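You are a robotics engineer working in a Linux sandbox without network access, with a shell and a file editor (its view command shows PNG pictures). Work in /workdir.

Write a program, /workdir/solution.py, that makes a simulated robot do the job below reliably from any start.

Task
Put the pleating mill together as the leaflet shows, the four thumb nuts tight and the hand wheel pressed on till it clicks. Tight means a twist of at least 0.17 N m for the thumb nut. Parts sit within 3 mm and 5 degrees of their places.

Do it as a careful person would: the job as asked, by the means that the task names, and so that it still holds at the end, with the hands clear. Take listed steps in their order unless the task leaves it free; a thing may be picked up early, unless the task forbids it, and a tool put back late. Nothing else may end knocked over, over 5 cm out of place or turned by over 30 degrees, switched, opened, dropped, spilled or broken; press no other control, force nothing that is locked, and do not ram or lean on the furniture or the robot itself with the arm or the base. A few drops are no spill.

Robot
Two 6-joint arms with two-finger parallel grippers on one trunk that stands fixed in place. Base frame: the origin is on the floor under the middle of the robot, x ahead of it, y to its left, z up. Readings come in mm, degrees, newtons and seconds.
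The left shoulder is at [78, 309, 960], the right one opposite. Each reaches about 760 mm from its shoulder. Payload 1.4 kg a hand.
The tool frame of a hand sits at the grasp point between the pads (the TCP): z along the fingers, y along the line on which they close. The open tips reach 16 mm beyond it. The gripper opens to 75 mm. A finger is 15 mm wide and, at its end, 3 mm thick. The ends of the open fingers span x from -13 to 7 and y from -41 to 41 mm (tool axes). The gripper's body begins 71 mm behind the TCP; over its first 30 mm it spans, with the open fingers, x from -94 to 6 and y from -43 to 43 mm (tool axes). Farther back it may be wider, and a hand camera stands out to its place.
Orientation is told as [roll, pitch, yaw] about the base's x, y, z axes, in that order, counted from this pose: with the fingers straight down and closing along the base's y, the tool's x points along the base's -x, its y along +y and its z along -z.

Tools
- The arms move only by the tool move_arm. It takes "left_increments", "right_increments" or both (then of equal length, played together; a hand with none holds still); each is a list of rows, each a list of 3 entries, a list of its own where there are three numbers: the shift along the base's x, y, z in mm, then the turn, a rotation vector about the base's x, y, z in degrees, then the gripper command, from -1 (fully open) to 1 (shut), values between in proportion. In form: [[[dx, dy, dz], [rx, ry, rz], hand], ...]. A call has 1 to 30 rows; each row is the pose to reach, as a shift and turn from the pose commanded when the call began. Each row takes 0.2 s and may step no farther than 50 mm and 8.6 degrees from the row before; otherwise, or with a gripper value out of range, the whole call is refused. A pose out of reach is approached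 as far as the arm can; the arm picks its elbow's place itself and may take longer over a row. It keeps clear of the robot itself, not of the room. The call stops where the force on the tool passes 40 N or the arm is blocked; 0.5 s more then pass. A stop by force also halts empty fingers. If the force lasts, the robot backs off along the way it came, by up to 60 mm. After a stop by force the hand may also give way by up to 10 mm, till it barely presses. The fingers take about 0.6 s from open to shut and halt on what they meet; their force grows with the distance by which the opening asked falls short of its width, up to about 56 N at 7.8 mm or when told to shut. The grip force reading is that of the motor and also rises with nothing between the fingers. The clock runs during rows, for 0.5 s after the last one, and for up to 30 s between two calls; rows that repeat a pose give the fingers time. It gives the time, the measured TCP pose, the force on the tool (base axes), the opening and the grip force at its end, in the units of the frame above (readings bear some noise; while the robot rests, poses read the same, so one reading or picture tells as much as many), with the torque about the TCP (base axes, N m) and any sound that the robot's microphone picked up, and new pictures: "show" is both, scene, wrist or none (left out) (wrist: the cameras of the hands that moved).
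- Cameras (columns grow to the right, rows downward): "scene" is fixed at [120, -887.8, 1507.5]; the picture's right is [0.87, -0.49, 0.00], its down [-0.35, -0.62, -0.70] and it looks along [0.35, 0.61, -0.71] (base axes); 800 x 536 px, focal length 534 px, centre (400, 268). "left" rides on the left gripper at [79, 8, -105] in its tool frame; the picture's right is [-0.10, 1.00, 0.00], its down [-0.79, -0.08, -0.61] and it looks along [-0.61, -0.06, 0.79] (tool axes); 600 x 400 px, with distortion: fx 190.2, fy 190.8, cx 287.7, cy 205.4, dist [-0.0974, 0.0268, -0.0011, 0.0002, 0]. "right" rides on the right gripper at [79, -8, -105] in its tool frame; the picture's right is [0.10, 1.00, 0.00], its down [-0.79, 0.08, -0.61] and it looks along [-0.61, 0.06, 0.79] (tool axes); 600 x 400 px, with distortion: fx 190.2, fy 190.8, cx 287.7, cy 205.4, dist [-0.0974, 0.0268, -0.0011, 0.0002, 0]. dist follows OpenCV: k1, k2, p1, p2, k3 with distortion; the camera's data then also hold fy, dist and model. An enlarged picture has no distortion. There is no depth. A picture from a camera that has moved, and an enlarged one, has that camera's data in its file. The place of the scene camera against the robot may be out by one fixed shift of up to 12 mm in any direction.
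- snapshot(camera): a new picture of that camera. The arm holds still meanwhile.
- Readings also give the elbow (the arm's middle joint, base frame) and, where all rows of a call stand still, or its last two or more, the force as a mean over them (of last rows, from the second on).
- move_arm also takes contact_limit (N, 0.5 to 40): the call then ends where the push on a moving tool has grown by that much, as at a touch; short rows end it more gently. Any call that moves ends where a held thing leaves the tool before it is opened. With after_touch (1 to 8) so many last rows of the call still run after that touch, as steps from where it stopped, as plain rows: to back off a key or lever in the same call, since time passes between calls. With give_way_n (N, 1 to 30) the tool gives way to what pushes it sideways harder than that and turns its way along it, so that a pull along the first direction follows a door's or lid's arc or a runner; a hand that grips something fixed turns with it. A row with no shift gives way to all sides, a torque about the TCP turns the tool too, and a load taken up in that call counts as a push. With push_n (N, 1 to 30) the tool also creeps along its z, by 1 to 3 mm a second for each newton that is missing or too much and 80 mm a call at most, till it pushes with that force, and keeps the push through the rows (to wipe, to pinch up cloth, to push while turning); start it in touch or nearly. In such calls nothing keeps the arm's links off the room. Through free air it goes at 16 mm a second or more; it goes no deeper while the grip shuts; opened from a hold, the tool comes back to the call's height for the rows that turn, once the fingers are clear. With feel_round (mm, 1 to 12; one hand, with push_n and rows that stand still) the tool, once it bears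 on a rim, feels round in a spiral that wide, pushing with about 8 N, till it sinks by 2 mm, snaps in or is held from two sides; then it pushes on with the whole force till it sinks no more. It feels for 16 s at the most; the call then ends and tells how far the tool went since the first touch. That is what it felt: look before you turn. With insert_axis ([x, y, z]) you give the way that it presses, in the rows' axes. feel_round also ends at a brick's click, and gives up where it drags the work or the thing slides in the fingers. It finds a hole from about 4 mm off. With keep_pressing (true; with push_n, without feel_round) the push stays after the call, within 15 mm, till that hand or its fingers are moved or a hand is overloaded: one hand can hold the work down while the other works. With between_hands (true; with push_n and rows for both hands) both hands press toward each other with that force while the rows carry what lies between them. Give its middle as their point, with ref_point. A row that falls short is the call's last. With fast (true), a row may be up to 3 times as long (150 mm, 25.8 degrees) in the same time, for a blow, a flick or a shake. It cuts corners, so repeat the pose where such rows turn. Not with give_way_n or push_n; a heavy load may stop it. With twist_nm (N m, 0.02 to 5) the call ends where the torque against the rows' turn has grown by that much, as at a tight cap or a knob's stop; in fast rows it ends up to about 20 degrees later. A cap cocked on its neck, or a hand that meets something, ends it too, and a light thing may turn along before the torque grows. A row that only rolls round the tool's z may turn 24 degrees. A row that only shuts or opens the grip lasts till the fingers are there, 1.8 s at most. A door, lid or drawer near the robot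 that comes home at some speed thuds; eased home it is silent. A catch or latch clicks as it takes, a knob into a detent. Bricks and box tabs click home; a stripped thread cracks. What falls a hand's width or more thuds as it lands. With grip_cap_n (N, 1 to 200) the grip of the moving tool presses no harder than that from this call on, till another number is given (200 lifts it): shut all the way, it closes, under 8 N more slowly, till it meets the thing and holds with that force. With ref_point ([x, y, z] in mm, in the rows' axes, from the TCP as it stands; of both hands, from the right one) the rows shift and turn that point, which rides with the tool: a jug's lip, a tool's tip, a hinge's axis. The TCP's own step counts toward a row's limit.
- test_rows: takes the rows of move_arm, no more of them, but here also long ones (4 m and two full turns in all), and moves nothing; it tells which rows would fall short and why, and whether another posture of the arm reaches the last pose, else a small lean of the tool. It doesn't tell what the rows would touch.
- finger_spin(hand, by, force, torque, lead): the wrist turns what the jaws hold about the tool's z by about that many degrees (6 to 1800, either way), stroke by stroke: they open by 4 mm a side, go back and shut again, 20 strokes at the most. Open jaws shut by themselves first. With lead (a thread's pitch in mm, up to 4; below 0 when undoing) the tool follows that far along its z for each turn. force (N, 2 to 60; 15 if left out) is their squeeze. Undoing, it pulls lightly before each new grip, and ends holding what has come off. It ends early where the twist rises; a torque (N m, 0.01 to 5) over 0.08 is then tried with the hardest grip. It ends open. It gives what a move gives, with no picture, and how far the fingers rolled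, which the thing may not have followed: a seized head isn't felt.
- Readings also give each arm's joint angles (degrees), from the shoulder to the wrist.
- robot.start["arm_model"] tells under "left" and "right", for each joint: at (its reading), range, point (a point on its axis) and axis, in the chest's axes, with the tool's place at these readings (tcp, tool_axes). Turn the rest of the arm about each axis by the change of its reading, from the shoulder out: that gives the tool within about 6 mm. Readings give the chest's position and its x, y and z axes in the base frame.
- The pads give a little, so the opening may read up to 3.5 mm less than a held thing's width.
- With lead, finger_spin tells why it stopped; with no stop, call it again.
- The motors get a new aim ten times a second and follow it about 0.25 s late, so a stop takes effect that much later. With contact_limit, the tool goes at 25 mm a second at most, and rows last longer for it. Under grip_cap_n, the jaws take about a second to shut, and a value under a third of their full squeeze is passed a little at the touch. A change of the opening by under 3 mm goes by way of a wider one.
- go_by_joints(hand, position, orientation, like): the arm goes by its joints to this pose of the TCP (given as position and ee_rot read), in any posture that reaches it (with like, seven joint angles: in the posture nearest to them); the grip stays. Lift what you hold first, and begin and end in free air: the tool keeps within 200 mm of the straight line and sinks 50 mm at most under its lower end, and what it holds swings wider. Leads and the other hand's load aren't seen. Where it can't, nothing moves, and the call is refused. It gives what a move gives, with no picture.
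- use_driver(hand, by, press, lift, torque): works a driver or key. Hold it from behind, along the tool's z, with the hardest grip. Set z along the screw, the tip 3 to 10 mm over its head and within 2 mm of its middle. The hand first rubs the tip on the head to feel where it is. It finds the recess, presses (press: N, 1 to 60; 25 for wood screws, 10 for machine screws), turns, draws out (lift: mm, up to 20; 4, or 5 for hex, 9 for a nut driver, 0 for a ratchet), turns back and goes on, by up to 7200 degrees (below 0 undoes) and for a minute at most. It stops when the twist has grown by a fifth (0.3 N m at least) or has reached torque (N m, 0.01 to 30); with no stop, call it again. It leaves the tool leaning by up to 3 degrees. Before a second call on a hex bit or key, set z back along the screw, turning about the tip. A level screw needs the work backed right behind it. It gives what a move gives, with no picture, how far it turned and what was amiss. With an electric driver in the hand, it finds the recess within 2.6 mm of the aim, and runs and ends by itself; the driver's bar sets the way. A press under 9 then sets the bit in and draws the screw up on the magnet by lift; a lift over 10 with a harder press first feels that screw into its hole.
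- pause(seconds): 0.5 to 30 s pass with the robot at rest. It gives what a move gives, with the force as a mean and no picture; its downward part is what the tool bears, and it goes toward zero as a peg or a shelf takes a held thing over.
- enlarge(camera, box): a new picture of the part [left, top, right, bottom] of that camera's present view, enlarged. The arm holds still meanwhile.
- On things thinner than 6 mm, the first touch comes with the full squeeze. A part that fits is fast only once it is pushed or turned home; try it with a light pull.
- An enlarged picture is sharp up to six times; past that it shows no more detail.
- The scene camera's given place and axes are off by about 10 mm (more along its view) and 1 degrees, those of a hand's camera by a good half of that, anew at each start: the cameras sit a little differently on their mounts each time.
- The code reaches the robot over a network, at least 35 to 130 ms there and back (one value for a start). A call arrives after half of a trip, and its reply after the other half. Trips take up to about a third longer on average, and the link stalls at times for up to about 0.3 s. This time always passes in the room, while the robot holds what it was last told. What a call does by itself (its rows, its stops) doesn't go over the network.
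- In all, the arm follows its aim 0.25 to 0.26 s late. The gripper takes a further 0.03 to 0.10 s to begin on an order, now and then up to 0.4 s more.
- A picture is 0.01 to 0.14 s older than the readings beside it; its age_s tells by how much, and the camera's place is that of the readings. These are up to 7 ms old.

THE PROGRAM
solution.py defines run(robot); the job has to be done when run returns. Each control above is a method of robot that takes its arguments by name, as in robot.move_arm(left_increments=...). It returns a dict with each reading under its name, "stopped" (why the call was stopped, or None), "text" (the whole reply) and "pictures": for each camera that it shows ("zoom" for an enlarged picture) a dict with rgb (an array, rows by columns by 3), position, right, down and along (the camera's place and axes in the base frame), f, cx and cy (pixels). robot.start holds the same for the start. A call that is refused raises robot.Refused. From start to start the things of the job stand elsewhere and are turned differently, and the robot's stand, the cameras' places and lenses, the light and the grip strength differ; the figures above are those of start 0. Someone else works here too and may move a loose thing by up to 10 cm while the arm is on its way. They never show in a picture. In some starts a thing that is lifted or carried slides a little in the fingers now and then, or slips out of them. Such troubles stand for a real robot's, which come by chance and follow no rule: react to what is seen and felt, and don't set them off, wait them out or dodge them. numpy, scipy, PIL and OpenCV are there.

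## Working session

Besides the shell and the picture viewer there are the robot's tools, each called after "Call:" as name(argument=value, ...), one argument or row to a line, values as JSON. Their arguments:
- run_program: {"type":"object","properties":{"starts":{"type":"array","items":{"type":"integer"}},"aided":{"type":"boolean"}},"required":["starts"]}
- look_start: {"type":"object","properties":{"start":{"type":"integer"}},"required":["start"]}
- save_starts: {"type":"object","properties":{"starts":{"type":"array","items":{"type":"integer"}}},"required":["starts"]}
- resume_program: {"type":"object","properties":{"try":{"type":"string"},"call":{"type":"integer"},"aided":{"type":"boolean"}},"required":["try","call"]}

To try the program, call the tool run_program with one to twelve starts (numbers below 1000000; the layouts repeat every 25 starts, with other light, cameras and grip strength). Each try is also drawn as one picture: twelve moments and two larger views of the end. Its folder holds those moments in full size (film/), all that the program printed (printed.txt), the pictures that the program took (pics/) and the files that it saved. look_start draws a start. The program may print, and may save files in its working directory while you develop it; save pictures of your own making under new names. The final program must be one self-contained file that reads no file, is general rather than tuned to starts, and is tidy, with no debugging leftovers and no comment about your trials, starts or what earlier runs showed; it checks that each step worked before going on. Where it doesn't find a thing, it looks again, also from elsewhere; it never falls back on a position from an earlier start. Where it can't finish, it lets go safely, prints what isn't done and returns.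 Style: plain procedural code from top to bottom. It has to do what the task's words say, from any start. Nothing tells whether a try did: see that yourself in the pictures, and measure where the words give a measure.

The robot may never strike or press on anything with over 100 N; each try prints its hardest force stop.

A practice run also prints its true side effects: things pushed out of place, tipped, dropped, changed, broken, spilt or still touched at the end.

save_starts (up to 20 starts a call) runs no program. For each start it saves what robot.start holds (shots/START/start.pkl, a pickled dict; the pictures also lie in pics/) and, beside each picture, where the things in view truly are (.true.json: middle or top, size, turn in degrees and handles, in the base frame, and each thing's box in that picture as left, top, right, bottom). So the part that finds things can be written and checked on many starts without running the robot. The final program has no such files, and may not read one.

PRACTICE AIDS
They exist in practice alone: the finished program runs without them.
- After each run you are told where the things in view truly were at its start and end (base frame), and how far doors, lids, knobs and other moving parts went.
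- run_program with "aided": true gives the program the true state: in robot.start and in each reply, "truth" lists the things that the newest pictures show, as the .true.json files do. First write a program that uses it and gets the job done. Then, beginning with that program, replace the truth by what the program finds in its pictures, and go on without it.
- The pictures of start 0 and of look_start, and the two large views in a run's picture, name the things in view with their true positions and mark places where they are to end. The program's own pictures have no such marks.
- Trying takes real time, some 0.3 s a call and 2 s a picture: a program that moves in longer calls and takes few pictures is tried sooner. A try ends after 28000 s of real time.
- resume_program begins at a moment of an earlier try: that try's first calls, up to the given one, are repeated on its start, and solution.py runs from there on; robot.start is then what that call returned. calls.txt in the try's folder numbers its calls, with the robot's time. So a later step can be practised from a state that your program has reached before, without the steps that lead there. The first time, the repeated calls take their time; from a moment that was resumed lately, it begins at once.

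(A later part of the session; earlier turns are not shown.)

```bash
cd /workdir; cat src/i_handling.py
```

```text
# ---------------------------------------------------------------- picking up and putting down

WEIGHTS = {'steel roller': 3.0, 'brass roller': 3.3, 'cheek': 1.4, 'pressure bar': 1.0, 'top plate': 1.0, 'feed block': 0.7}
UP = np.array([0, 0, 1.0])
AIMS = [(0, 0), (0.8, 0), (-0.7, 0), (0.4, 0.8), (0.4, -0.8), (1.5, 0), (-1.4, 0), (0, 1.5), (0, -1.5)]


def miss_of(hand, T, out=UP):
    """How far the tool, or the underside of what it holds, is aside of the line along out on which it would be with the tool at T."""
    held, points = arms[hand]['held'], np.zeros((1, 3))
    if held is not None:
        corners = SHAPES[held['kind']]['corners']
        points = apply(held['grip'], corners * [0.7, 0.7, 0])
    return norm(np.cross(apply(tool_pose(hand), points) - apply(T, points), out)).max()


def come_down(hand, T, tolerance, out=UP):
    """Comes to T from above and always from the same side, so that friction and play act alike each time.

    The joints stick and slip, so it tries till the readings are near enough."""
    above = shifted(raised(hand, T, 7), out * [7, 7, 0])
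    above = chain(hand, joints_for(hand, above)[0] + np.array([0.55, 0, 0, 0, 0.5, 0.5]) * out[2])[0]
    for attempt in range(6):
        path = straight(aimed_pose(hand), above) + [between(above, T, share) for share in [0, *eased(3, 2)]]
        stopped, along = follow(hand, path, trust=1 / (attempt + 1.3)), (tool_pose(hand) - T)[:3, 3] @ out
        say('  down', (tool_pose(hand) - T)[:3, 3], miss_of(hand, T, out))  # dev
        if stopped or miss_of(hand, T, out) < tolerance * (1 + 0.15 * attempt) and abs(along) < max(1.8 + 0.3 * attempt, tolerance / 2):
            break
    arms[hand]['told'] = None
    return stopped


def sink(hand, height, pace, **options):
    """Goes straight down from there till the tool is at this height."""
    T = aimed_pose(hand)
    return move(hand, [shifted(T, [0, 0, height - T[2, 3]])], pace, trust=0, **options)


def let_arm_rest(hand):
    if room_to_move(hand, tool_pose(hand)) < 45:
        wait(0.7)


def forget(thing):
    say('forget', thing['kind'], thing['T'][:3, 3])  # dev
    job['last seen'] = thing['T'][:3, 3]
    job['things'] = [other for other in job['things'] if other is not thing]


def recheck(view, thing, reach):
    """Brings a loose part's pose up to date, or forgets the part if it is gone. Gives how far it lay from where it was expected."""
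    others, before = solids(others_than(thing)), thing['T']
    if share_in_sight(view, SHAPES[thing['kind']], before, others) < 0.5:
        return 0
    T, score = search_near(view, thing['kind'], before, others, reach)
    say('recheck', thing['kind'], offset(before, T), score, np.array(job['why']))  # dev
    if score < (0.23 if reach > 6 else 0.12):
        forget(thing)
        return np.inf
    thing['T'] = T
    return norm(corners_of(thing) - apply(before, SHAPES[thing['kind']]['corners'])).max()


def is_clear(hand, T, opening, things, floor=TABLE):
    return room_to_move(hand, T) > -3 and headroom(T, hand_points(hand, opening), height_maps(things), floor=floor)[0, 0] > -1


def way_out(T):
    """The steepest direction along the pads."""
    return unit(np.array([0, 0, 1]) - T[2, 1] * T[:3, 1])


def is_holding(hand):
    held = arms[hand]['held']
    return held is not None and max(held['width'] - 5, 0.7) < opening_of(hand) < held['width'] + 4


def held_solid(hand):
    held = arms[hand]['held']
    return SHAPES[held['kind']], tool_pose(hand) @ held['grip']


def held_pose(view, held, reach):
    """How the part sits between the pads, sought within reach of where it was, and the share of its edges seen there."""
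    shape, tool, others = SHAPES[held['kind']], view['tool'], solids(others_than())
    T, R = tool @ held['grip'], np.kron(np.eye(2), held['grip'][:3, :3])
    swivel = 0.0 if held['kind'] == 'hand wheel' and reach < 5 else 1.0
    spread = [reach, 0.4, reach, 1, 0.2 + 1.3 * reach * swivel, 1] if reach else [0.7, 0.2, 0.7, 0.3, 0.1 + swivel, 0.3]
    if reach:
        poses = [tool @ pose([0, 0, 6], ry(angle)) @ pose([0, 0, -6]) @ held['grip'] for angle in span(0.37 * reach ** 2 * swivel, 3)]
        T, _ = best_match(view, shape, poses, grid(span(reach, 1.0), [0], span(reach, 1.0)) @ tool[:3, :3].T, others, slack=3)
    T, share, _ = fit_shape([view], shape, T, R.T @ np.diag(1 / np.square(spread)) @ R, others, (7, 6, 5, 4, 3, 2.5, 2, 2), tool @ held['grip'])
    say('held', reach, offset(inv(held['grip']), inv(T) @ tool), share)  # dev
    return inv(tool) @ T, share


def fit_held(hand, view):
    """Brings the held part's place in the hand up to date, and tells whether it was seen.

    It is sought farther off if it fits worse than before; the more it would have swivelled, the better it has to fit there."""
    held = arms[hand]['held']
    grip, share = held_pose(view, held, 0 if held['share'] else 4)
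    for reach, usual in ((4, 0.8), (10, 0.7)):
        if share < max(usual * held['share'], 0.3):
            other, better = held_pose(view, held, reach)
            if better > share + max(0.06, 0.012 * distance(other, held['grip'])[1]):
                grip, share = other, better
    if share > 0.2:
        held.update(grip=grip, share=max(share, 0.9 * held['share']))
    return share > 0.2


def look_at_held(hand):
    shape, T = held_solid(hand)
    return look_at(hand, arms[hand]['held']['kind'], T, 8)


def pick(plan):
    """Takes up the part as planned. Gives False where things are not as expected, so that it is planned anew."""
    hand, thing, opening = plan['hand'], plan['thing'], plan['openings'][0]
    relative = inv(thing['T']) @ plan['tools'][0]
    if travel(hand, raised(hand, plan['tools'][0], 50), opening):
        return False
    let_arm_rest(hand)
    view = look_at(hand, thing['kind'], thing['T'], 40)
    if recheck(view, thing, 12) > 14:
        return False
    for other in others_than(thing):
        if other['state'] == 'loose' and norm(other['T'][:2, 3] - thing['T'][:2, 3]) < 70:
            recheck(view, other, 12)
    T = thing['T'] @ relative
    if not is_clear(hand, T, opening, others_than(thing), min(TABLE, corners_of(thing)[:, 2].min())):
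        return False
    near = shifted(T, 10 * way_out(T))
    above = inv(thing['T']) @ raised(hand, near, max(corners_of(thing)[:, 2].max() + 19 - near[2, 3], 1))
    near = inv(thing['T']) @ near
    if come_down(hand, thing['T'] @ above, 9) or recheck(look_at(hand, thing['kind'], thing['T']), thing, 4) > 6:
        return False
    if miss_of(hand, thing['T'] @ above) > 0.9 and come_down(hand, thing['T'] @ above, 0.9):
        return False
    T = thing['T'] @ relative
    stopped = move(hand, [thing['T'] @ near, T], 6)
    say('at grasp', offset(T, tool_pose(hand)), job['reply'][hand + '_force'])  # dev
    if not stopped:
        set_opening(hand, plan['width'] - 11)
        grip = inv(plan['grasp']) if plan.get('askew') else inv(tool_pose(hand)) @ T @ inv(plan['grasp'])
        grip = pose(grip[:3, 3] * [1, 0, 1] + inv(plan['grasp'])[:3, 3] * [0, 1, 0], plan['grasp'][:3, :3].T)
        arms[hand]['held'] = thing
        thing.update(state='held', grip=grip, planned=grip, width=plan['width'], share=0)
        say('shut', opening_of(hand), job['reply'][hand + '_grasp_force'])  # dev
    if stopped or not is_holding(hand):
        let_go(hand, opening, 'loose')
        return False
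    T, weight = tool_pose(hand), np.array([0, 0, -WEIGHTS.get(thing['kind'], 0.0)])
    follow(hand, [T] + straight(T, raised(hand, T, 28), 9), load=(weight, apply(grip, SHAPES[thing['kind']]['corners'].mean(0))))
    say('lifted', (tool_pose(hand) - T)[:3, 3])  # dev
    return is_holding(hand) and fit_held(hand, look_at_held(hand))


def let_go(hand, opening, state):
    """Opens the fingers and takes them up and away."""
    thing, T = arms[hand]['held'], tool_pose(hand)
    if thing is not None:
        thing.update(T=T @ thing['grip'], state=state)
    arms[hand]['held'] = None
    follow(hand, [T] * 3, [arms[hand]['opening'], opening, opening], load=NO_LOAD)
    say('opened', (tool_pose(hand) - T)[:3, 3])  # dev
    T = shifted(T, 12 * way_out(T))
    move(hand, [T, raised(hand, T, 25)], step=12)


def put_down(hand, T, opening):
    """Sets the held part down on the table in the pose T."""
    held = arms[hand]['held']
    if travel(hand, raised(hand, T @ inv(held['grip']), 30)) or not is_holding(hand) or not fit_held(hand, look_at_held(hand)):
        return
    goal = T @ inv(held['grip'])
    goal = shifted(goal, [0, 0, np.clip(-headroom(goal, hand_points(hand, opening), height_maps([]), floor=TABLE)[0, 0], 0, 8)])
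    if room_to_move(hand, goal) < -3:
        return
    come_down(hand, shifted(goal, [0, 0, 6]), 9)
    sink(hand, goal[2, 3], 2.5)
    say('put', offset(goal, tool_pose(hand)))  # dev
    let_go(hand, opening, 'loose')
    held.update(T=pose([*held['T'][:2, 3], T[2, 3]], T[:3, :3]), relays=held.get('relays', 0) + 1, shunned=[])


def set_aside(hand):
    """Frees the hand after something went amiss: what it still holds goes onto the table, and what it has lost is forgotten."""
    held = arms[hand]['held']
    wait(1.0)
    if is_holding(hand) and fit_held(hand, look_at_held(hand)):
        grasp = inv(held['grip'])[None], np.array([held['width']]), np.zeros(1)
        sites = [table_site(held, {hand}, up) for up in [UPRIGHT] + FALLEN.get(held['kind'], [])]
        for site in [dict(pick_site(held), shunned=[])] * (held['kind'] in ON_RACK) + sites:
            plan = best_grasp(hand, grasp, [dict(site, poses=[shifted(T, [0, 0, 8]) for T in site['poses']])])
            if plan:
                put_down(hand, site['poses'][plan['choices'][0]], plan['openings'][0])
                break
    if arms[hand]['held'] is None:
        return
    if is_holding(hand):
        x, y = free_places(held, {hand})[0]
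        T = pose([x, y, TABLE], tool_turn(bearing(hand, [x, y]), 20))
        travel(hand, shifted(T, [0, 0, 2 - headroom(T, load_points(hand), height_maps([]))[0, 0]]))
    else:
        arms[hand]['load'] = NO_LOAD
    let_go(hand, min(held['width'] + 14, FULL_OPENING), 'loose')
    forget(held)


def hover(plan):
    """Takes the hand to where it sees the part that is to be pushed; gives the reason if it was stopped."""
    hand, start = plan['hand'], plan['tools'][0]
    say('PUSH', plan['thing']['kind'], hand, plan['shift'], start[:3, 3], tilt_of(start), room_to_move(hand, start), plan['cost'])  # dev
    stopped = travel(hand, shifted(raised(hand, start, corners_of(plan['thing'])[:, 2].max() + 34 - start[2, 3]), plan['shift']), 30)
    wait(0.7)
    return stopped


def push(plan, moved):
    """Pushes a part with the closed finger tips as planned; it has turned out to lie that far from where it was thought to."""
    hand, (start, end) = plan['hand'], (shifted(T, moved) for T in plan['tools'])
    move(hand, [raised(hand, start, corners_of(plan['thing'])[:, 2].max() + 26 - start[2, 3])], opening=0)
    come_down(hand, start, 2.5)
    move(hand, [end], 3, trust=0)
    say('pushed', (tool_pose(hand) - end)[:3, 3])  # dev
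    move(hand, [shifted(end, 10 * unit(-plan['shift']))], 3)
    move(hand, [raised(hand, tool_pose(hand), 45)], 12)


def rake(kind):
    """Draws a part that cannot be gripped where it lies toward an arm. Tells whether there was a way to do so."""
    plan = cheapest(plan for thing in things_of(kind, 'loose') for hand in HANDS for plan in rake_plans(hand, thing))
    if plan is None:
        return False
    thing, before = plan['thing'], plan['thing']['T']
    if not hover(plan) and recheck(look_at(plan['hand'], kind, before, 30), thing, 12) < 14:
        push(plan, (thing['T'] - before)[:3, 3])
        thing['T'] = shifted(thing['T'], plan['shift'])
        forget(thing)
    return True


# ---------------------------------------------------------------- putting parts into the mill

def mill_parts():
    return [(SHAPES[thing['kind']], thing['seat']) for thing in job['things'] if thing['state'] == 'placed']


def fit_mill(views, mill, others):
    """The mill's pose as it appears in these views, of which the last shows all of it, and how well it fits."""
    whole = joined([(SHAPES['base'], np.eye(4))] + mill_parts())
    for reach, step, slack in ((4, 1.0, 2), (12, 1.5, 3)):
        T, _ = best_match(views[-1], whole, [mill], grid(span(reach, step), span(reach, step), span(reach / 2, 2)), others, slack)
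        T, share, _ = fit_shape(views[-1:], whole, T, [3, 3, 3, 0.6, 0.6, 0.6], others, (6, 5, 4, 3, 2, 2))
        if share > 0.35:
            break
    before = T  # dev
    others = others + [(shape, T @ seat) for shape, seat in mill_parts()]
    T, fine, count = fit_shape(views, SHAPES['base'], T, [0.5, 0.5, 0.5, 0.2, 0.2, 0.2], others, (4, 3, 2.5, 2, 2))
    say('mill', offset(mill, T), share, offset(before, T)[:3], fine, count)  # dev
    return T if share > 0.25 else mill


def look_at_mill(hand, mill):
    return look(hand, apply(mill, SHAPES['base']['corners']), 0)


def sight(hand, mill):
    """Looks at the held part and the mill together; gives the mill's pose as it appears from here, or None if the part is not seen."""
    shape, T = held_solid(hand)
    corners = apply(T, shape['corners'])
    views = [look(hand, np.vstack([corners, corners - [0, 0, 15]]), 10), look_at_mill(hand, mill)]
    return fit_mill(views, mill, [held_solid(hand)]) if fit_held(hand, views[0]) else None


def approach(hand, place):
    """Carries the held part to this place in the mill's frame; gives the mill's pose as it appears there, or None."""
    if travel(hand, job['mill'] @ place @ inv(arms[hand]['held']['grip'])) or not is_holding(hand):
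        return None
    let_arm_rest(hand)
    return sight(hand, job['mill'])


def place_for(hand, place, leeway=0):
    """This place in the mill's frame, raised within the leeway if the part has slid so that the hand would not fit there; or None."""
    held = arms[hand]['held']
    shift, angle = distance(inv(held['grip']), inv(held['planned']))
    for height in np.arange(0, max(leeway, 1), 1.5) if shift > 1.5 or angle > 3 else ():
        if is_clear(hand, job['mill'] @ shifted(place, [0, 0, height]) @ inv(held['grip']), held['opening'], others_than()):
            return shifted(place, [0, 0, height])
    return place if shift < 4 and angle < 5 else None


def line_up(hand, place, mill, out=UP):
    """Brings the held part to this place in the mill's frame, by sight; gives the mill's pose as it appears there, or None."""
    held = arms[hand]['held']
    for _ in range(3):
        if come_down(hand, mill @ place @ inv(held['grip']), 9, out) or not is_holding(hand):
            return None
        mill = sight(hand, mill)
        if mill is None:
            return None
        goal = mill @ place @ inv(held['grip'])
        say('line up', offset(mill @ place, tool_pose(hand) @ held['grip']), miss_of(hand, goal, out))  # dev
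        if miss_of(hand, goal, out) < 4:
            break
    if miss_of(hand, goal, out) > 0.9:
        come_down(hand, goal, 0.8, out)
    return mill


def lower(hand, seat, height, pace):
    """Lowers the held part to this height over its seat, unless something holds it up; gives the height that it has come to."""
    grip, start = arms[hand]['held']['grip'], aimed_pose(hand)[2, 3]
    level = (seat @ inv(grip))[2, 3]
    for z in np.linspace(start, level + height, int(abs(start - level - height) / 36) + 2)[1:]:
        stopped = sink(hand, z, pace)
        say('lower', z - level, offset(seat, tool_pose(hand) @ grip), job['reply'][hand + '_force'])  # dev
        if stopped or tool_pose(hand)[2, 3] > z + 9:
            break
    return tool_pose(hand)[2, 3] - level


def rock_down(hand, seat, height, push, aside):
    """Rocks the held part and rubs it round a little while it is pushed down; gives the height that it has come to."""
    grip, (weight, point), T = arms[hand]['held']['grip'], arms[hand]['load'], tool_pose(hand)
    part, path = T @ grip, []
    for angle, z in zip(range(0, 1080, 60), np.minimum(np.arange(18) / 8, 1) * (seat[2, 3] + height - part[2, 3])):
        swing = min(angle / 240, 1, (1020 - angle) / 180)
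        path.append(pose(part[:3, 3] + rz(0.65 * angle) @ [aside * swing, 0, z], turn(rz(angle) @ [2.5 * swing, 0, 0]) @ part[:3, :3]) @ inv(grip))
    follow(hand, path, load=(weight + [0, 0, push], point))
    follow(hand, [tool_pose(hand)] * 2, load=(weight, point))
    say('rocked', push, offset(seat, tool_pose(hand) @ grip))  # dev
    return (tool_pose(hand) @ grip)[2, 3] - seat[2, 3]


def thread_on(hand, planned, mill):
    """Lowers the held part onto its posts or pins or into its slots, till they guide it. Gives the mill's pose as it appears, or None."""
    held = arms[hand]['held']
    for x, y in AIMS:
        place = place_for(hand, planned, ENTRIES[held['kind']][2] - 2 - (planned - held['seat'])[2, 3])
        if place is None:
            return None
        entry, guided = np.array(ENTRIES[held['kind']])[::2] - (place - held['seat'])[2, 3]
        mill = line_up(hand, shifted(place, [x, y, max(entry, 0) + 3]), mill)
        if mill is None:
            return None
        reached = lower(hand, mill @ place, max(entry - 9, -1.5), 2.2)
        if reached > max(entry - 3.5, guided, 4):
            reached = rock_down(hand, mill @ place, entry - 7, 0, 4.5)
        if reached < entry - 3.5 and entry > 7.5:
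            reached = lower(hand, mill @ place, -1.5, 6)
        if max(4, guided) < reached < entry - 3.5:
            reached = rock_down(hand, mill @ place, max(reached - 20, -1.5), 2, 2)
            reached = lower(hand, mill @ place, -1.5, 6)
        if reached < max(4, guided):
            seen = sight(hand, mill)
            miss = offset((mill if seen is None else seen) @ place, tool_pose(hand) @ held['grip'])
            say('IN', held['kind'], miss, seen is not None, (place - held['seat'])[2, 3])  # dev
            if seen is not None and norm(miss[:2]) < 3.5 and miss[2] < max(4, guided) + 2 and norm(miss[3:]) < 8:
                held['place'] = place
                return seen
        if reached < entry - 3.5:
            move(hand, [shifted(tool_pose(hand), [0, 0, max(entry, 0) + 3 - reached])], 6)
    return None


def lay_in(hand, place, mill):
    """Sets the tray's front edge down in the pocket, rubs it in between the side walls and lets go. Gives the mill's pose as it appears, or None."""
    held, edge, path = arms[hand]['held'], pose([-25, 0, 0]), [0]
    mill = None if mill is None or place_for(hand, place) is None else line_up(hand, shifted(place, [0, 0, 9]), mill)
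    if mill is None:
        return None
    for aside in (4, 6, 9, 0):
        move(hand, [mill @ shifted(place, [-3, y, -3]) @ inv(held['grip']) for y in path], 2.2, trust=0)
        seen = sight(hand, mill)
        mill = mill if seen is None else seen
        miss = (inv(mill) @ tool_pose(hand) @ held['grip'] @ edge - place @ edge)[:3, 3]
        say('lay', np.array(path), miss, offset(mill @ place, tool_pose(hand) @ held['grip'])[3:], (place @ edge)[0, 3])  # dev
        if miss[2] < 1.7:
            break
        path = [-np.copysign(aside, miss[1]), 0]
    let_go(hand, held['opening'] + 2, 'loose')
    return mill


def place_in_mill(hand, thing, mill):
    """Looks how a part that was let go lies against its seat; gives the mill's pose, the offset and how well the picture bears that out."""
    kind, shape, seat = thing['kind'], SHAPES[thing['kind']], thing['seat']
    wait(0.5)
    views = [look_at(hand, kind, mill @ seat), look_at_mill(hand, mill)]
    mill = fit_mill(views, mill, [(shape, mill @ seat)])
    others = [(SHAPES['base'], mill)] + [(other, mill @ place) for other, place in mill_parts()]
    if kind == 'tray':
        moves, spread = grid(span(13, 1.5) + 7.5, span(9, 1.5), [0]) @ mill[:3, :3].T, [4, 4, 2, 3, 3, 4]
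        groups = [[nudged(mill @ seat, [0, 0, 2.5 * bool(a or b), a, b, c]) for c in (-5, 0, 5)] for a, b in grid([-5, 0, 5], [-6, 0, 6])]
        starts = [mill @ seat] + [best_match(views[0], shape, poses, moves, others, 3)[0] for poses in groups]
    else:
        out = np.array([0, -1, 0]) if kind == 'hand wheel' else UP
        moves, spread = np.outer(np.arange(-2, ENTRIES[kind][0] + 3, 0.7), mill[:3, :3] @ out), [*0.3 + 2.7 * np.abs(out), 0.5, 0.5, 0.3]
        starts = [best_match(views[0], shape, [mill @ seat], moves, others, 3)[0]]
    T, share, count = max((fit_shape(views[:1], shape, T, spread, others, (6, 5, 4, 3, 2, 2)) for T in starts), key=lambda fit: fit[1])
    say('SITS', kind, offset(mill @ seat, T), share, count)  # dev
    return mill, offset(mill @ seat, T), share


def homing_plan(hand, tray, miss):
    """How to push the tray, which lies that far off its seat, forward and off a side wall on which it leans; or None."""
    ahead, aside, plans = max(miss[0], 0), miss[1] + 0.5 * miss[3], []
    for more in (0.5, 2, 4):
        way = job['mill'][:3, :3] @ unit(np.array([-ahead - more, -aside, 0]))
        plan = push_plan(hand, tray, way, np.hypot(ahead, miss[1]) + 5.5, tray['T'][2, 3] + 13)
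        plans.append(plan and dict(plan, cost=plan['cost'] + 1.5 * more))
    return cheapest(plans)


def seat_tray(hand, place):
    """Lays the held tray into the back of its pocket and pushes it home with the finger tips, each time that two looks agree on how it lies."""
    tray, plan = arms[hand]['held'], None
    mill = lay_in(hand, place, approach(hand, shifted(place, [0, 0, 15])))
    for attempt in range(20 * (mill is not None)):
        mill, miss, share = place_in_mill(hand, tray, mill)
        if share < 0.2 or norm(miss[:2]) < 2.8 and miss[2] < 1.7 and norm(miss[3:]) < 3.5:
            return count_as_placed(tray, share)
        found = nudged(tray['seat'], miss)
        if plan and distance(job['mill'] @ found, tray['T'])[0] < 2.5:
            push(plan, (mill @ found - tray['T'])[:3, 3])
            plan = None
            continue
        tray['T'] = job['mill'] @ found
        plan = homing_plan(hand, tray, miss)
        if plan is None or hover(plan):
            break
    return False


def insert(hand, place):
    """Threads the held part on, lets it go and sees that it sits; if it sticks, it is rocked down."""
    held = arms[hand]['held']
    kind, seat = held['kind'], held['seat']
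    mill = approach(hand, shifted(place, [0, 0, max(seat[2, 3] + ENTRIES[kind][0] - place[2, 3], 0) + 10]))
    mill = None if mill is None else thread_on(hand, place, mill)
    if mill is None:
        return False
    for attempt in range(3):
        let_go(hand, held['opening'], 'held')
        mill, miss, share = place_in_mill(hand, held, mill)
        if share < 0.2 or attempt == 2 or miss[2] < max(5.5 if 'roller' in kind else 2.2, (held['place'] - seat)[2, 3]):
            break
        T = mill @ shifted(seat, [0, 0, miss[2]]) @ inv(held['grip'])
        come_down(hand, shifted(T, 14 * way_out(T)), 1.5)
        move(hand, [T], 6)
        set_opening(hand, held['width'] - 11)
        arms[hand]['held'] = held
        say('again', offset(T, tool_pose(hand)), opening_of(hand))  # dev
        rock_down(hand, mill @ held['place'], -3, 2, 2)
    return count_as_placed(held, share)


def count_as_placed(thing, share):
    """Takes the part as placed, unless too little of it was seen in its seat and it is found on the table instead."""
    thing.update(T=job['mill'] @ thing['seat'], state='placed')
    if share < 0.2:
        forget(thing)
        survey(True, job.pop('last seen'))
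        if thing['kind'] not in missing_kinds():
            return False
        job['things'].append(thing)
    return True
```

```bash
cd /workdir; cat src/j_fastening.py src/z_run.py dev/hooks.py
```

```text
# ---------------------------------------------------------------- the nuts and the wheel
# The arms do not reach every post with the fingers upright, so the leaning hand swings round the nut's axis.

NUT_TRAVEL, NUT_PITCH, NUT_OPENING, TIGHT = 6.2, 1.25, 37.0, 0.17


def stroke_of(hand, nut, grasp):
    """The longest stroke that the hand can make round the nut: the grasp in its middle, and how far it goes to either side."""
    tools = np.array([nut @ pose(R=rz(yaw)) @ grasp for yaw in range(0, 360, 4)])
    clear = headroom(tools - pose([0, 0, NUT_TRAVEL]) + np.eye(4), hand_points(hand, NUT_OPENING), height_maps(others_than()))[0] > -2
    strokes = runs_back(clear & (room_to_move(hand, tools) > 8))
    half = 2.0 * (strokes.max() - 1)
    return pose(R=rz(4 * strokes.argmax() - half)) @ grasp, half


def swing_round(hand, nut, grasp, yaw, pace=7.8, sink=0, **options):
    """Swings the hand round the nut's axis till the grasp is turned by yaw."""
    start = yaw_of(aimed_pose(hand) @ inv(grasp))
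    path = [shifted(nut, [0, 0, -sink]) @ pose(R=rz(start + (yaw - start) * share)) @ grasp
            for share in eased(int(abs(yaw - start) / pace) + 1, 3 if pace < 8 else 4)]
    return follow(hand, path, fast=pace > 8, **options)


def start_nut(hand, seat):
    """Sets the held nut on the tip of its post and gives it a first stroke. Gives the mill's pose as it appears, or None."""
    held = arms[hand]['held']
    tip = shifted(seat, [0, 0, NUT_TRAVEL])
    mill = approach(hand, shifted(tip, [0, 0, 12]))
    for x, y in AIMS[:1] + AIMS:
        mill = None if mill is None or place_for(hand, tip) is None else line_up(hand, shifted(tip, [x, y, 5]), mill)
        if mill is None:
            return None
        lower(hand, mill @ tip, -4.5, 2.2)
        mill = sight(hand, mill)
        if mill is None:
            return None
        miss = offset(mill @ tip, tool_pose(hand) @ held['grip'])
        say('ON', miss)  # dev
        if norm(miss[:2]) < 1.3 and miss[2] < 1.5 and norm(miss[3:5]) < 4:
            nut = pose((mill @ tip)[:3, 3])
            grasp, half = stroke_of(hand, nut, inv(nut) @ mill @ tip @ inv(held['grip']))
            swing_round(hand, nut, grasp, -half, sink=5, trust=0)
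            follow(hand, [nut @ pose(R=rz(-half)) @ grasp] * 2)
            return mill
    return None


def screw_down(hand, thing, seat, grasp, mill):
    """Turns the nut stroke by stroke till it is down and, gripped anew, stands up to twice the twist that counts as tight."""
    nut, height, unseen, firm = pose((mill @ seat)[:3, 3]), NUT_TRAVEL, 0, False
    grasp, half = stroke_of(hand, shifted(nut, [0, 0, height]), grasp)
    advance = NUT_PITCH * half / 180
    say('stroke', half)  # dev
    for stroke in range(int((NUT_TRAVEL + 4) / max(advance, 0.15))):
        set_opening(hand, NUT_OPENING)
        arms[hand]['told'] = None
        swing_round(hand, shifted(nut, [0, 0, height]), grasp, half, 15)
        if stroke < 2 or stroke % 4 == 1 or unseen or firm:
            mill, miss, share = place_in_mill(hand, thing, mill)
            unseen = (unseen + 1) * (share < 0.18)
            nut, height = pose((mill @ seat)[:3, 3]), height if unseen else miss[2]
        if unseen > 1:
            return False
        place = shifted(nut, [0, 0, height]) @ pose(R=rz(half)) @ grasp
        say('ready', offset(place, tool_pose(hand)))  # dev
        follow(hand, [place] * 2, trust=0)
        set_opening(hand, 12)
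        pace = 3 if firm else 7.8 if stroke < 2 or height < advance + 0.5 else 15
        stopped = swing_round(hand, shifted(nut, [0, 0, height]), grasp, -half, pace, sink=2, trust=0, twist_nm=2 * TIGHT)
        turned = half - yaw_of(tool_pose(hand) @ inv(grasp))
        say('turned', height, turned, job['reply'][hand + '_wrist_torque'], job['reply'][hand + '_grasp_force'], opening_of(hand))  # dev
        height -= NUT_PITCH * turned / 360
        if firm and stopped and turned < 20 and height < 1.5:
            return True
        firm = bool(stopped)
    return False


def put_nut_on(hand, seat, grasp):
    """Starts the held nut on its post and screws it down."""
    thing = arms[hand]['held']
    mill = start_nut(hand, seat)
    if mill is None:
        return False
    arms[hand]['held'] = None
    tight = screw_down(hand, thing, seat, grasp, mill)
    let_go(hand, NUT_OPENING, 'loose')
    _, miss, share = place_in_mill(hand, thing, mill)
    thing.update(T=job['mill'] @ shifted(seat, [0, 0, miss[2]]), state='placed' if tight or miss[2] < NUT_TRAVEL - 1 else 'loose')
    if not tight and share < 0.18:
        forget(thing)
    return tight


def push_wheel(hand, wheel, force, lean):
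    """Pushes the held wheel along its axis while leaning it a little."""
    grip = arms[hand]['held']['grip']
    if follow(hand, [pose(wheel[:3, 3], turn(lean) @ wheel[:3, :3]) @ inv(grip)] * 3, trust=0, load=(-force * wheel[:3, 1], grip[:3, 3])):
        arms[hand]['load'] = NO_LOAD


def press_wheel_on(hand, seat):
    """Slides the held wheel onto the stub and presses, harder and then rocking it, till it clicks."""
    held, entry, out = arms[hand]['held'], ENTRIES['hand wheel'][0], -job['mill'][:3, 1]
    mill = approach(hand, shifted(seat, [0, -entry - 12, 7]))
    for z, x in 1.4 * np.array(AIMS[:1] + AIMS):
        mill = None if mill is None or place_for(hand, seat) is None else line_up(hand, shifted(seat, [x, -entry - 4, z]), mill, out)
        if mill is None:
            break
        move(hand, [shifted(aimed_pose(hand), -out * (entry + 4))], 2.2, trust=0)
        mill = sight(hand, mill)
        if mill is None:
            break
        miss = offset(mill @ seat, tool_pose(hand) @ held['grip'])
        say('WHEEL', miss, job['reply'][hand + '_force'])  # dev
        if miss[1] < 3 - entry or norm(miss[::2]) > 3:
            continue
        wheel, job['heard'] = shifted(tool_pose(hand) @ held['grip'], out * miss[1]), ''
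        leans = [angle * np.array(axis) for angle in (3, 6) for axis in ([1, 0, 0], [0, 0, 1], [-1, 0, 0], [0, 0, -1])]
        for force, lean in [(force, np.zeros(3)) for force in (3, 5, 7, 9)] + [(force, lean) for force in (9, 12) for lean in leans]:
            push_wheel(hand, wheel, force, lean)
            clicked = 'snap' in job['heard'] or 'click' in job['heard']
            say('press', force, lean, offset(mill @ seat, tool_pose(hand) @ held['grip']), job['reply'][hand + '_force'], job['heard'])  # dev
            if clicked:
                break
        push_wheel(hand, wheel, norm(arms[hand]['load'][0]) / 2, np.zeros(3))
        push_wheel(hand, wheel, 0, np.zeros(3))
        if clicked:
            let_go(hand, held['opening'], 'held')
            place_in_mill(hand, held, mill)  # dev
            held.update(T=job['mill'] @ seat, state='placed')
            return 'pop' not in job['heard']
    move(hand, [shifted(tool_pose(hand), out * (entry + 8))], 4)
    return False
# ---------------------------------------------------------------- the job

STEPS = ([('cheek', (0, y, 0)) for y in (43, -43)] + [('steel roller', (0, 0, 24)), ('brass roller', (0, 0, 49.8)), ('feed block', (-44, 0, 0))]
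         + [('side guide', (-44, y, 36)) for y in (23, -23)] + [('tray', (47.4, 0, 0))] + [('pressure bar', (0, y, 58)) for y in (43, -43)]
         + [('spring', (x, y, 70)) for x, y in POSTS] + [('top plate', (0, 0, 90))] + [('thumb nut', (x, y, 94.4)) for x, y in POSTS]
         + [('hand wheel', (0, -66, 23.7))])
MILL_SURVEY = [(420, -110, 15), (450, -200, 20), (420, -20, 20), (470, -110, 25), (380, -160, 8), (450, -300, 20)]


def look_at_fingers(hand):
    lens = arms[hand]['lens']
    return enlarged(hand, np.array([-0.62, -0.29, 0.62, 0.54]) * lens['f'] + [lens['cx'], lens['cy']] * 2)


def find_mill():
    """Looks for the base from one place after another, and takes the first good sight of it as the start of the calibration."""
    for x, y, tilt in MILL_SURVEY:
        move('right', [pose([x, y, 990], tool_turn(8, tilt))], opening=FULL_OPENING)
        wait(0.5)
        view = look_wide('right')
        T, share = find_base(view, red_places(view), span(42, 6))
        say('base', share, T is not None and (T[:3, 3], turn_of(T)))  # dev
        if share > 0.45 and abs(T[2, 3] - BASE_TOP) < 30 and lean_of(T) < 12:
            job['mill'] = pose([T[0, 3], T[1, 3], BASE_TOP], rz(yaw_of(T)))
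            note_sighting(view, T)
            return True
    return False


def get_ready():
    """Finds how the cameras sit, where the mill stands, how the arms err and where the parts lie. Gives what was not found."""
    job.update(sightings=[], things=[])
    for hand, T in (('left', pose([330, 400, 960], tool_turn(10, 5))), ('right', pose([420, -110, 990], tool_turn(8, 15)))):
        views = [look_at_fingers(hand)]
        move(hand, [T], opening=22)
        error, share = fit_camera_mount(views + [look_at_fingers(hand)])
        say('mount', hand, error, share)  # dev
        arms[hand]['mount error'] = arms[hand]['errors'][10:16] = error
    if not find_mill() or not calibrate_arm('right', 5):
        return ['base']
    park('right')
    if not calibrate_arm('left', 5):
        return ['base']
    arms['left']['parked'] = False
    job['things'] = [{'kind': 'base', 'T': job['mill'], 'state': 'fixed'}]
    say('mill', job['mill'][:3, 3], yaw_of(job['mill']), arms['right']['errors'], arms['left']['errors'], job['misses'].std(0))  # dev
    survey(False)
    survey(True)
    job['table'] = table_map()
    return missing_kinds()


def find_again():
    """Looks for parts that are not where they were; what stood on the rack may have gone with it."""
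    if any(kind in ON_RACK for kind in missing_kinds()):
        job['things'] = [thing for thing in job['things'] if thing['kind'] != 'rack']
    survey(True, job.pop('last seen'))


def mount(plan, seat):
    """Puts the part that was picked up by this plan into its seat."""
    hand, thing, back = plan['hand'], plan['thing'], inv(plan['same'])
    thing.update(seat=seat, place=plan['place'], opening=plan['openings'][1], grip=thing['grip'] @ back, planned=thing['planned'] @ back)
    if thing['kind'] == 'thumb nut':
        return put_nut_on(hand, seat, plan['same'] @ plan['grasp'])
    if thing['kind'] == 'hand wheel':
        return press_wheel_on(hand, seat)
    return seat_tray(hand, plan['place']) if thing['kind'] == 'tray' else insert(hand, plan['place'])


def do_step(kind, seat):
    """Gets one part into its seat, by way of other places where need be, and anew after each mishap."""
    placed = len(things_of(kind, 'placed'))
    for attempt in range(14):
        if 'last seen' in job:
            find_again()
        if not things_of(kind, 'loose') or len(things_of(kind, 'placed')) > placed:
            return False
        plan = plan_step(kind, seat)
        if plan is None or plan['cost'] > 30 + attempt:
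            if rake(kind):
                continue
        if plan is None:
            return False
        hand, thing = plan['hand'], plan['thing']
        say('PLAN', kind, hand, 'place' in plan, plan['cost'], plan['width'], plan['grasp'][:3, 3], [(T[:3, 3], round(tilt_of(T)), round(room_to_move(hand, T))) for T in plan['tools']], np.array(plan['openings']))  # dev
        if not pick(plan):
            thing['shunned'] = thing.get('shunned', []) + [plan['tools'][0]]
        elif 'place' not in plan:
            put_down(hand, plan['tools'][1] @ inv(plan['grasp']), plan['openings'][1])
        elif mount(plan, seat):
            return True
        if arms[hand]['held'] is not None:
            say('ASIDE')  # dev
            set_aside(hand)
    return False


def assemble():
    """Goes through the leaflet's steps in their order, and stops at one that fails."""
    while job['done'] < len(STEPS):
        kind, p = STEPS[job['done']]
        mark(kind)  # dev
        if job['done'] >= STOP: return  # dev
        if not do_step(kind, pose(p)):
            return
        job['done'] += 1


def run(robot):
    start_arms(robot)
    job['done'] = 0
    try:
        missing = get_ready()
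        if missing:
            print('Not found:', ', '.join(missing))
        if 'base' not in missing:
            assemble()
            for hand in HANDS:
                park(hand)
    except robot.Refused as refusal:
        print('A call was refused:', refusal)
    if job['done'] < len(STEPS):
        print('Not done:', ', '.join(kind for kind, _ in STEPS[job['done']:]))
    else:
        print('The mill is put together: the nuts are tight and the wheel has clicked on.')


# ---- development hooks
import pickle, time, traceback, copy, base64, zlib
np.set_printoptions(precision=2, suppress=True, linewidth=200)
LOG = {'views': [], 'states': {}, 'calls': []}
_T0 = time.time()
_SAY = open('say.txt', 'w')
def say(*a):
    print('%4.0f c%d v%d' % (job['reply']['t'], len(LOG['calls']) + LOG.get('first', 0), len(LOG['views'])), *[('%.2f' % x if isinstance(x, (float, np.floating)) else x) for x in a], file=_SAY, flush=True)
def _slim(x):
    if isinstance(x, dict): return {k: _slim(v) for k, v in x.items() if k not in ('robot', 'last', 'pictures', 'tone', 'hsv', 'strength', 'hand', 'text', 'truth', 'arm_model') and not (k == 'rgb' and 'dist' not in x)}
    if isinstance(x, list): return [_slim(v) for v in x]
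    return copy.deepcopy(x)
def mark(name):
    n = len(LOG['calls']) + LOG.get('first', 0)
    slim = {h: dict({k: v for k, v in a.items() if k != 'skin'}, lens=dict(a['lens'], rgb=np.zeros((400, 600, 0), 'u1'))) for h, a in arms.items()}
    LOG['states'][n] = (name, pickle.dumps((slim, {k: (_slim(v) if k == 'reply' else v) for k, v in job.items() if k not in ('robot', 'last')})))
    say('MARK', name)
    pickle.dump(LOG, open('log.pkl', 'wb'))
class _Robot:
    def __init__(self, robot):
        self._r, self.start, self.Refused = robot, robot.start, robot.Refused
    def __getattr__(self, name):
        def call(**k):
            reply = getattr(self._r, name)(**k)
            LOG['calls'].append((name, dict(k), _slim(reply), reply.get('text')))
            if name != 'enlarge' and (reply.get('stopped') or reply.get('heard')): say('!!', name, reply.get('stopped'), reply.get('heard'))
            return reply
        return call
_enlarged = enlarged
def enlarged(hand, box):
    v = _enlarged(hand, box)
    m = {k: v[k] for k in ('T', 'f', 'cx', 'cy', 'by', 'joints', 'opening', 'tool')}
    m.update(t=job['reply']['t'], n=len(LOG['views']), truth=job['last'].get('truth'), drift=v['drift'], things=copy.deepcopy(job.get('things', [])), held=copy.deepcopy(arms[hand]['held']), mill=job.get('mill'), fits=[])
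    LOG['views'].append(m); v['n'] = m['n']
    return v
_fit_shape = fit_shape
def fit_shape(views, shape, T, *a, **k):
    r = _fit_shape(views, shape, T, *a, **k)
    name = [n for n, s in SHAPES.items() if s is shape]
    for v in views:
        if name and 'n' in v: LOG['views'][v['n']]['fits'].append((name[0], r[0], r[1], T))
    return r
_run = run
def run(robot):
    robot = _Robot(robot)
    try:
        if 'RESUME' in globals():
            a, j = pickle.loads(zlib.decompress(base64.b64decode(RESUME[1])))
            arms.update(a); job.update(j); job['robot'] = robot; LOG['first'] = RESUME[0]
            resumed()
        else:
            _run(robot)
    except Exception:
        traceback.print_exc(); traceback.print_exc(file=_SAY)
    LOG.update(arms=arms, job={k: v for k, v in job.items() if k not in ('robot', 'reply', 'last')})
    pickle.dump(LOG, open('log.pkl', 'wb'))
    print('wall %.0f cpu %.0f views %d' % (time.time() - _T0, time.process_time(), len(LOG['views'])))
    _SAY.close()
```

```bash
cd /workdir; ls runs | tail -12; cat dev/dv.py; for r in runs/035*; do echo $r; grep -h ' ON \| stroke ' $r/say.txt | cut -c1-100; done | head -120
```

```text
034_start200
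034_start211
034_start78
034_start79
035_start225
035_start236
035_start51
035_start53
035_start56
035_start57
035_start58
035_start60
import sys, pickle, glob, time
import numpy as np
np.set_printoptions(precision=2,suppress=True,linewidth=200)
for f in sorted(glob.glob('/workdir/src/[a-y]_*.py')): exec(compile(open(f).read(),f,'exec'))
from PIL import Image
def picview(p,T=None):
    if T is None:
        R=np.c_[p['right'],p['down'],p['along']]; u,_,v=np.linalg.svd(R); T=pose(p['position'],u@v)
    return make_view(p['rgb'],T,p['f'],p['cx'],p['cy'])
def draw(view,items,others=(),sc=2,img=None):
    if img is None: img=cv2.resize(view['rgb'],None,fx=sc,fy=sc,interpolation=cv2.INTER_CUBIC)
    for i,(sh,T) in enumerate(items):
        k=seen_edges(view,sh,T,list(others)+[it for j,it in enumerate(items) if j!=i])
        if not len(k): continue
        _,px,_=outline(view,sh['edges'][k],T)
        for u in (px+.5)*sc-.5: cv2.circle(img,(int(u[0]*16),int(u[1]*16)),14,[(0,255,0),(255,255,0),(0,255,255),(255,0,255)][i%4],-1,cv2.LINE_AA,4)
    return img
def crop(img,view,sh,T,sc=2,m=15):
    u=(project(view,apply(T,sh['corners']))+.5)*sc
    a=np.maximum(u.min(0)-m,0).astype(int); b=(u.max(0)+m).astype(int); return img[a[1]:max(b[1],a[1]+2),a[0]:max(b[0],a[0]+2)]
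def save(ims,cols=2,out='/workdir/pics/m.png',W=None):
    ims=[m for m in ims if m.size]
    if W: ims=[cv2.resize(m,None,fx=min(W[0]/m.shape[1],W[1]/m.shape[0]),fy=min(W[0]/m.shape[1],W[1]/m.shape[0]),interpolation=cv2.INTER_AREA) for m in ims]
    w=max(m.shape[1] for m in ims);h=max(m.shape[0] for m in ims)
    O=np.zeros((h*((len(ims)+cols-1)//cols),w*cols,3),'u1')
    for i,m in enumerate(ims): O[i//cols*h:i//cols*h+m.shape[0],i%cols*w:i%cols*w+m.shape[1]]=m
    Image.fromarray(O).save(out)
def fit_geo(build,G,names,obs,iters=5,reach=(4,3,2.5,2,2),spread=(20,20,20,10,10,10),verbose=True):
    """obs: list of [view,T,others]"""
    G=dict(G)
    for it in range(iters):
        rc=reach[min(it,len(reach)-1)]
        sh=build(G); dsh=[build({**G,n:G[n]+1e-3}) for n in names]
        A=np.eye(len(names))*1.0; b=np.zeros(len(names)); ss=[]
        for o in obs:
            v,T,others=o
            T,s,n=fit_shape([v],sh,T,np.array(spread,float),others,reaches=(rc,rc,rc)); o[1]=T; ss.append(s)
            k=seen_edges(v,sh,T,others)
            if len(k)<10: continue
            P,px,nr=outline(v,sh['edges'][k],T); gap,w=find_edges(v,px,nr,rc); w=w/(1+(gap/(.35*rc))**2)**2
            J=pixel_rates(v,P,nr,T)
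            D=np.array([np.sum((outline(v,d['edges'][k],T)[1]-px)*nr,1)/1e-3 if len(d['edges'])==len(sh['edges']) else 0*gap for d in dsh]).T
            H=J.T@(J*w[:,None])+np.diag(1/np.square(spread)); Pm=lambda X: X-J@np.linalg.solve(H,J.T@(X*(w[:,None] if X.ndim>1 else w)))
            D2=Pm(D); A+=D2.T@(D2*w[:,None]); b+=D2.T@(w*gap)
        d=np.linalg.solve(A,b)*1.3
        for n,x in zip(names,d): G[n]+=x
        if verbose and (it==iters-1): print('share %.3f'%np.mean(ss),{n:round(float(G[n]),2) for n in names})
    return G
def load_run(d):
    """returns LOG with views holding pictures; installs arms/job"""
    L=pickle.load(open(d+'/log.pkl','rb'))
    if 'arms' in L: arms.update(L['arms']); job.update(L['job'])
    else:
        a,j=pickle.loads(L['states'][max(L['states'])][1]); arms.update(a); job.update(j)
    L['files']=sorted(glob.glob(d+'/pics/*_zoom.png'),key=lambda f:int(f.split('/')[-1].split('_')[0]))[-len(L['views']):]
    return L
def get_view(L,n,fresh=False):
    m=L['views'][n]; v=dict(m); v.update(make_view(np.array(Image.open(L['files'][n]).convert('RGB')),m['T'],m['f'],m['cx'],m['cy']))
    if fresh: return refresh(v)
    v['hand']=finger_things(v['tool'],v['opening'])+[(GRIPPER_BODY,v['tool'])]
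    return v

def recal(L):
    """recalibrate an old log under the present model"""
    for h in HANDS:
        arms[h]['errors']=np.r_[arms[h]['errors'][:16],0,0,0]; arms[h]['shift']=np.zeros(3)
    job['sightings']=[s for s in job['sightings'] if joints_for(s[0],chain(s[0],s[1])[0])[1]>22 or s[0]=='left']
    calibrate(); calibrate()
runs/035_start225
runs/035_start236
1142 c688 v253 ON [-0.15 -0.58  0.02 -0.48  0.27  0.21]
1148 c690 v253 stroke 60.00
1353 c818 v278 ON [-0.06  0.36 -0.13 -0.21 -0.01  0.57]
1359 c820 v278 stroke 62.00
1552 c939 v301 ON [-0.16  0.23 -0.5  -0.48  0.2   0.24]
1558 c941 v301 stroke 76.00
1742 c1049 v322 ON [-0.32  0.86 -0.07 -0.74 -0.06  0.23]
1749 c1051 v322 stroke 104.00
1873 c1115 v332 stroke 60.00
1903 c1136 v336 stroke 62.00
runs/035_start51
1001 c645 v257 ON [ 1.09  0.84 -0.74 -0.63  0.35 -0.21]
1014 c655 v261 ON [ 1.    1.31 -0.9  -0.23  0.06 -0.19]
1019 c661 v265 ON [ 1.29  1.03 -0.87  0.16  0.22  0.2 ]
1030 c670 v269 ON [ 1.34  1.91 -1.22 -0.21  0.08  0.08]
1037 c677 v273 ON [ 3.58  3.12  0.31  1.75 -0.81  0.32]
1046 c685 v277 ON [ 1.36  1.41 -1.06  0.02  0.39 -0.02]
1060 c695 v281 ON [ 0.99  1.28 -0.87  0.25  0.34  0.08]
1084 c710 v285 ON [-1.34  2.28 -0.28 -0.37  0.14  0.35]
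1093 c718 v289 ON [ 1.43  1.89 -1.47  0.17 -0.27 -0.54]
1105 c727 v293 ON [ 0.14 -1.78 -0.39  0.4   0.35 -0.07]
1159 c761 v306 ON [ 1.29  0.62 -0.59 -0.51 -0.15  0.2 ]
1164 c767 v310 ON [ 1.29  0.92 -0.87 -0.75 -0.06  0.13]
1168 c773 v314 ON [ 1.86  3.28  0.31  0.74 -0.32  0.11]
1173 c779 v318 ON [ 1.21  1.53 -1.12 -0.13  0.14 -0.09]
1182 c787 v322 ON [ 0.91  1.84 -1.06 -0.08  0.04 -0.35]
1187 c793 v326 ON [ 1.44  1.71 -1.26  0.33 -0.02  0.43]
1198 c802 v330 ON [ 2.66 -0.99 -0.19  0.31 -0.03 -0.32]
1203 c808 v334 ON [-1.61 -0.7   0.19  0.38 -0.42  0.15]
1210 c815 v338 ON [ 0.91  1.72 -1.    0.18 -0.08 -0.04]
1224 c825 v342 ON [ 2.36 -0.2  -0.21  0.02 -0.24 -0.05]
1273 c855 v353 ON [ 1.91 -1.08 -0.21  0.27  0.01 -0.4 ]
1282 c863 v357 ON [ 0.11 -1.08 -0.27 -0.18  0.3  -0.37]
1289 c865 v357 stroke 90.00
1460 c965 v380 ON [ 0.46 -0.42  0.11 -0.8  -0.4  -0.  ]
1468 c967 v380 stroke 112.00
1624 c1056 v399 ON [ 0.11  1.21 -1.51 -0.07 -0.14  0.48]
1632 c1058 v399 stroke 114.00
1779 c1143 v418 ON [ 0.34 -1.07  0.58 -4.26 -1.07 -0.32]
1788 c1151 v422 ON [-0.02  0.21 -0.78 -0.45 -0.39 -0.04]
1796 c1153 v422 stroke 112.00
1916 c1219 v432 stroke 90.00
1939 c1239 v436 stroke 112.00
runs/035_start53
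1089 c684 v273 ON [-0.25 -1.78  0.66 -0.73 -0.04 -0.09]
1102 c694 v277 ON [-0.25 -1.73  0.59 -0.55  0.12  0.18]
1120 c706 v281 ON [-0.32 -1.81  0.5  -0.72  0.49 -0.09]
1138 c718 v285 ON [-0.24 -1.55  0.42 -0.76  0.29 -0.27]
1156 c730 v289 ON [-0.35 -1.32  0.28 -0.86  0.57 -0.38]
1161 c736 v293 ON [-0.34 -1.2   0.27 -0.98  0.57 -0.28]
1167 c738 v293 stroke 66.00
1365 c857 v314 ON [ 0.05  1.32 -0.91  0.51  0.01 -0.14]
1384 c869 v318 ON [ 0.09  1.48 -0.64  0.21 -0.09  0.17]
1400 c880 v322 ON [-0.03  1.33 -0.83  0.2   0.02  0.1 ]
1411 c889 v326 ON [ 0.02  1.09 -0.65  0.32 -0.2  -0.23]
1418 c891 v326 stroke 88.00
1588 c990 v347 ON [-1.1   0.42 -0.98 -0.78  0.3   0.06]
1595 c992 v347 stroke 100.00
1808 c1104 v373 ON [-0.39  0.47 -1.08 -0.3  -0.28 -0.16]
1816 c1106 v373 stroke 114.00
1950 c1175 v383 stroke 66.00
1973 c1195 v387 stroke 88.00
runs/035_start56
1250 c800 v303 ON [-0.08 -1.25  0.59 -0.92 -0.04 -0.34]
1256 c802 v303 stroke 68.00
1443 c915 v324 ON [ 0.01 -0.09  0.35 -0.87  0.22 -0.11]
1450 c917 v324 stroke 88.00
1614 c1016 v345 ON [-0.63  1.04 -1.13 -0.85  0.03 -0.02]
1620 c1018 v345 stroke 102.00
1810 c1128 v370 ON [ 2.15  0.91  0.2   2.61  0.79 -0.15]
1817 c1135 v374 ON [-0.91  1.29 -0.71 -0.19 -0.35  0.17]
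1826 c1143 v378 ON [ 1.33  0.03 -0.06 -0.1  -0.3  -0.01]
1835 c1151 v382 ON [-0.9   1.35 -1.   -0.18 -0.28  0.44]
1840 c1157 v386 ON [-1.12  1.43 -1.18 -0.58 -0.16 -0.18]
1845 c1163 v390 ON [ 1.14 -1.37 -0.3  -0.53 -0.25 -0.29]
1850 c1169 v394 ON [ 2.08 -0.6  -0.31 -0.24 -0.15  0.29]
1857 c1176 v398 ON [-1.05  1.7  -1.22  0.13 -0.37  0.05]
1869 c1185 v402 ON [-1.38  1.7  -1.34 -0.15  0.16 -0.02]
1876 c1192 v406 ON [-0.77 -1.56 -0.88 -0.57  0.1  -0.07]
1918 c1221 v417 ON [-0.49  0.98 -0.44 -0.16 -0.31  0.25]
1926 c1223 v417 stroke 114.00
2053 c1290 v427 stroke 68.00
2077 c1310 v431 stroke 88.00
runs/035_start57
runs/035_start58
 919 c592 v237 ON [-0.29 -0.74  0.29 -1.15  0.1   0.36]
 925 c594 v237 stroke 60.00
1120 c720 v261 ON [-0.22 -0.49  0.43 -0.64  0.1  -0.01]
1126 c722 v261 stroke 80.00
1311 c829 v282 ON [-0.49  0.05 -0.3  -0.9  -0.16 -0.09]
1318 c831 v282 stroke 84.00
1527 c945 v307 ON [-1.    1.17 -0.59 -0.2  -0.13  0.05]
1532 c951 v311 ON [-1.09  1.26 -0.69 -0.02 -0.13  0.13]
1542 c959 v315 ON [ 1.42 -0.95  0.13 -0.42 -0.13 -0.24]
1549 c966 v319 ON [-1.16  1.12 -0.77  0.34 -0.2  -0.05]
1559 c974 v323 ON [ 1.37 -0.3   0.01 -0.24 -0.04 -0.21]
1568 c982 v327 ON [ 0.46 -0.96 -0.07  0.17 -0.16  0.03]
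1576 c984 v327 stroke 48.00
1763 c1107 v343 stroke 60.00
1787 c1127 v347 stroke 80.00
runs/035_start60
 956 c633 v254 ON [ 0.4   0.18 -0.19 -0.43  0.08 -0.05]
 962 c635 v254 stroke 66.00
1144 c747 v275 ON [ 0.09 -0.29  0.29 -0.79  0.4   0.33]
1150 c749 v275 stroke 88.00
1335 c870 v302 ON [ 0.07  0.2  -0.08 -0.71  0.33 -0.19]
1342 c872 v302 stroke 94.00
1551 c988 v327 ON [-0.77  2.15 -0.13  0.35  0.18  0.21]
1561 c996 v331 ON [-0.06  0.53  1.98  0.28 -0.29  0.04]
1566 c1002 v335 ON [ 0.08  0.38  2.18 -0.14  0.28  0.1 ]
1573 c1009 v339 ON [-0.13 -0.6   1.79  0.02  0.1   0.18]
1587 c1019 v343 ON [ 0.18  0.45  2.21 -0.1   0.35  0.08]
1598 c1028 v347 ON [ 0.37  0.3   2.08  0.18 -0.1   0.09]
1610 c1037 v351 ON [ 0.4  -0.15  2.4   0.07  0.07 -0.22]
1615 c1043 v355 ON [-0.32  0.87  0.79 -3.54 -2.41  0.12]
1620 c1049 v359 ON [-0.32  1.34  0.83  0.21  0.18  0.19]
1627 c1056 v363 ON [ 1.05 -1.11  1.3  -0.02 -0.3  -0.02]
1679 c1088 v374 ON [-0.26  1.45  1.21  0.45 -0.1   0.02]
```

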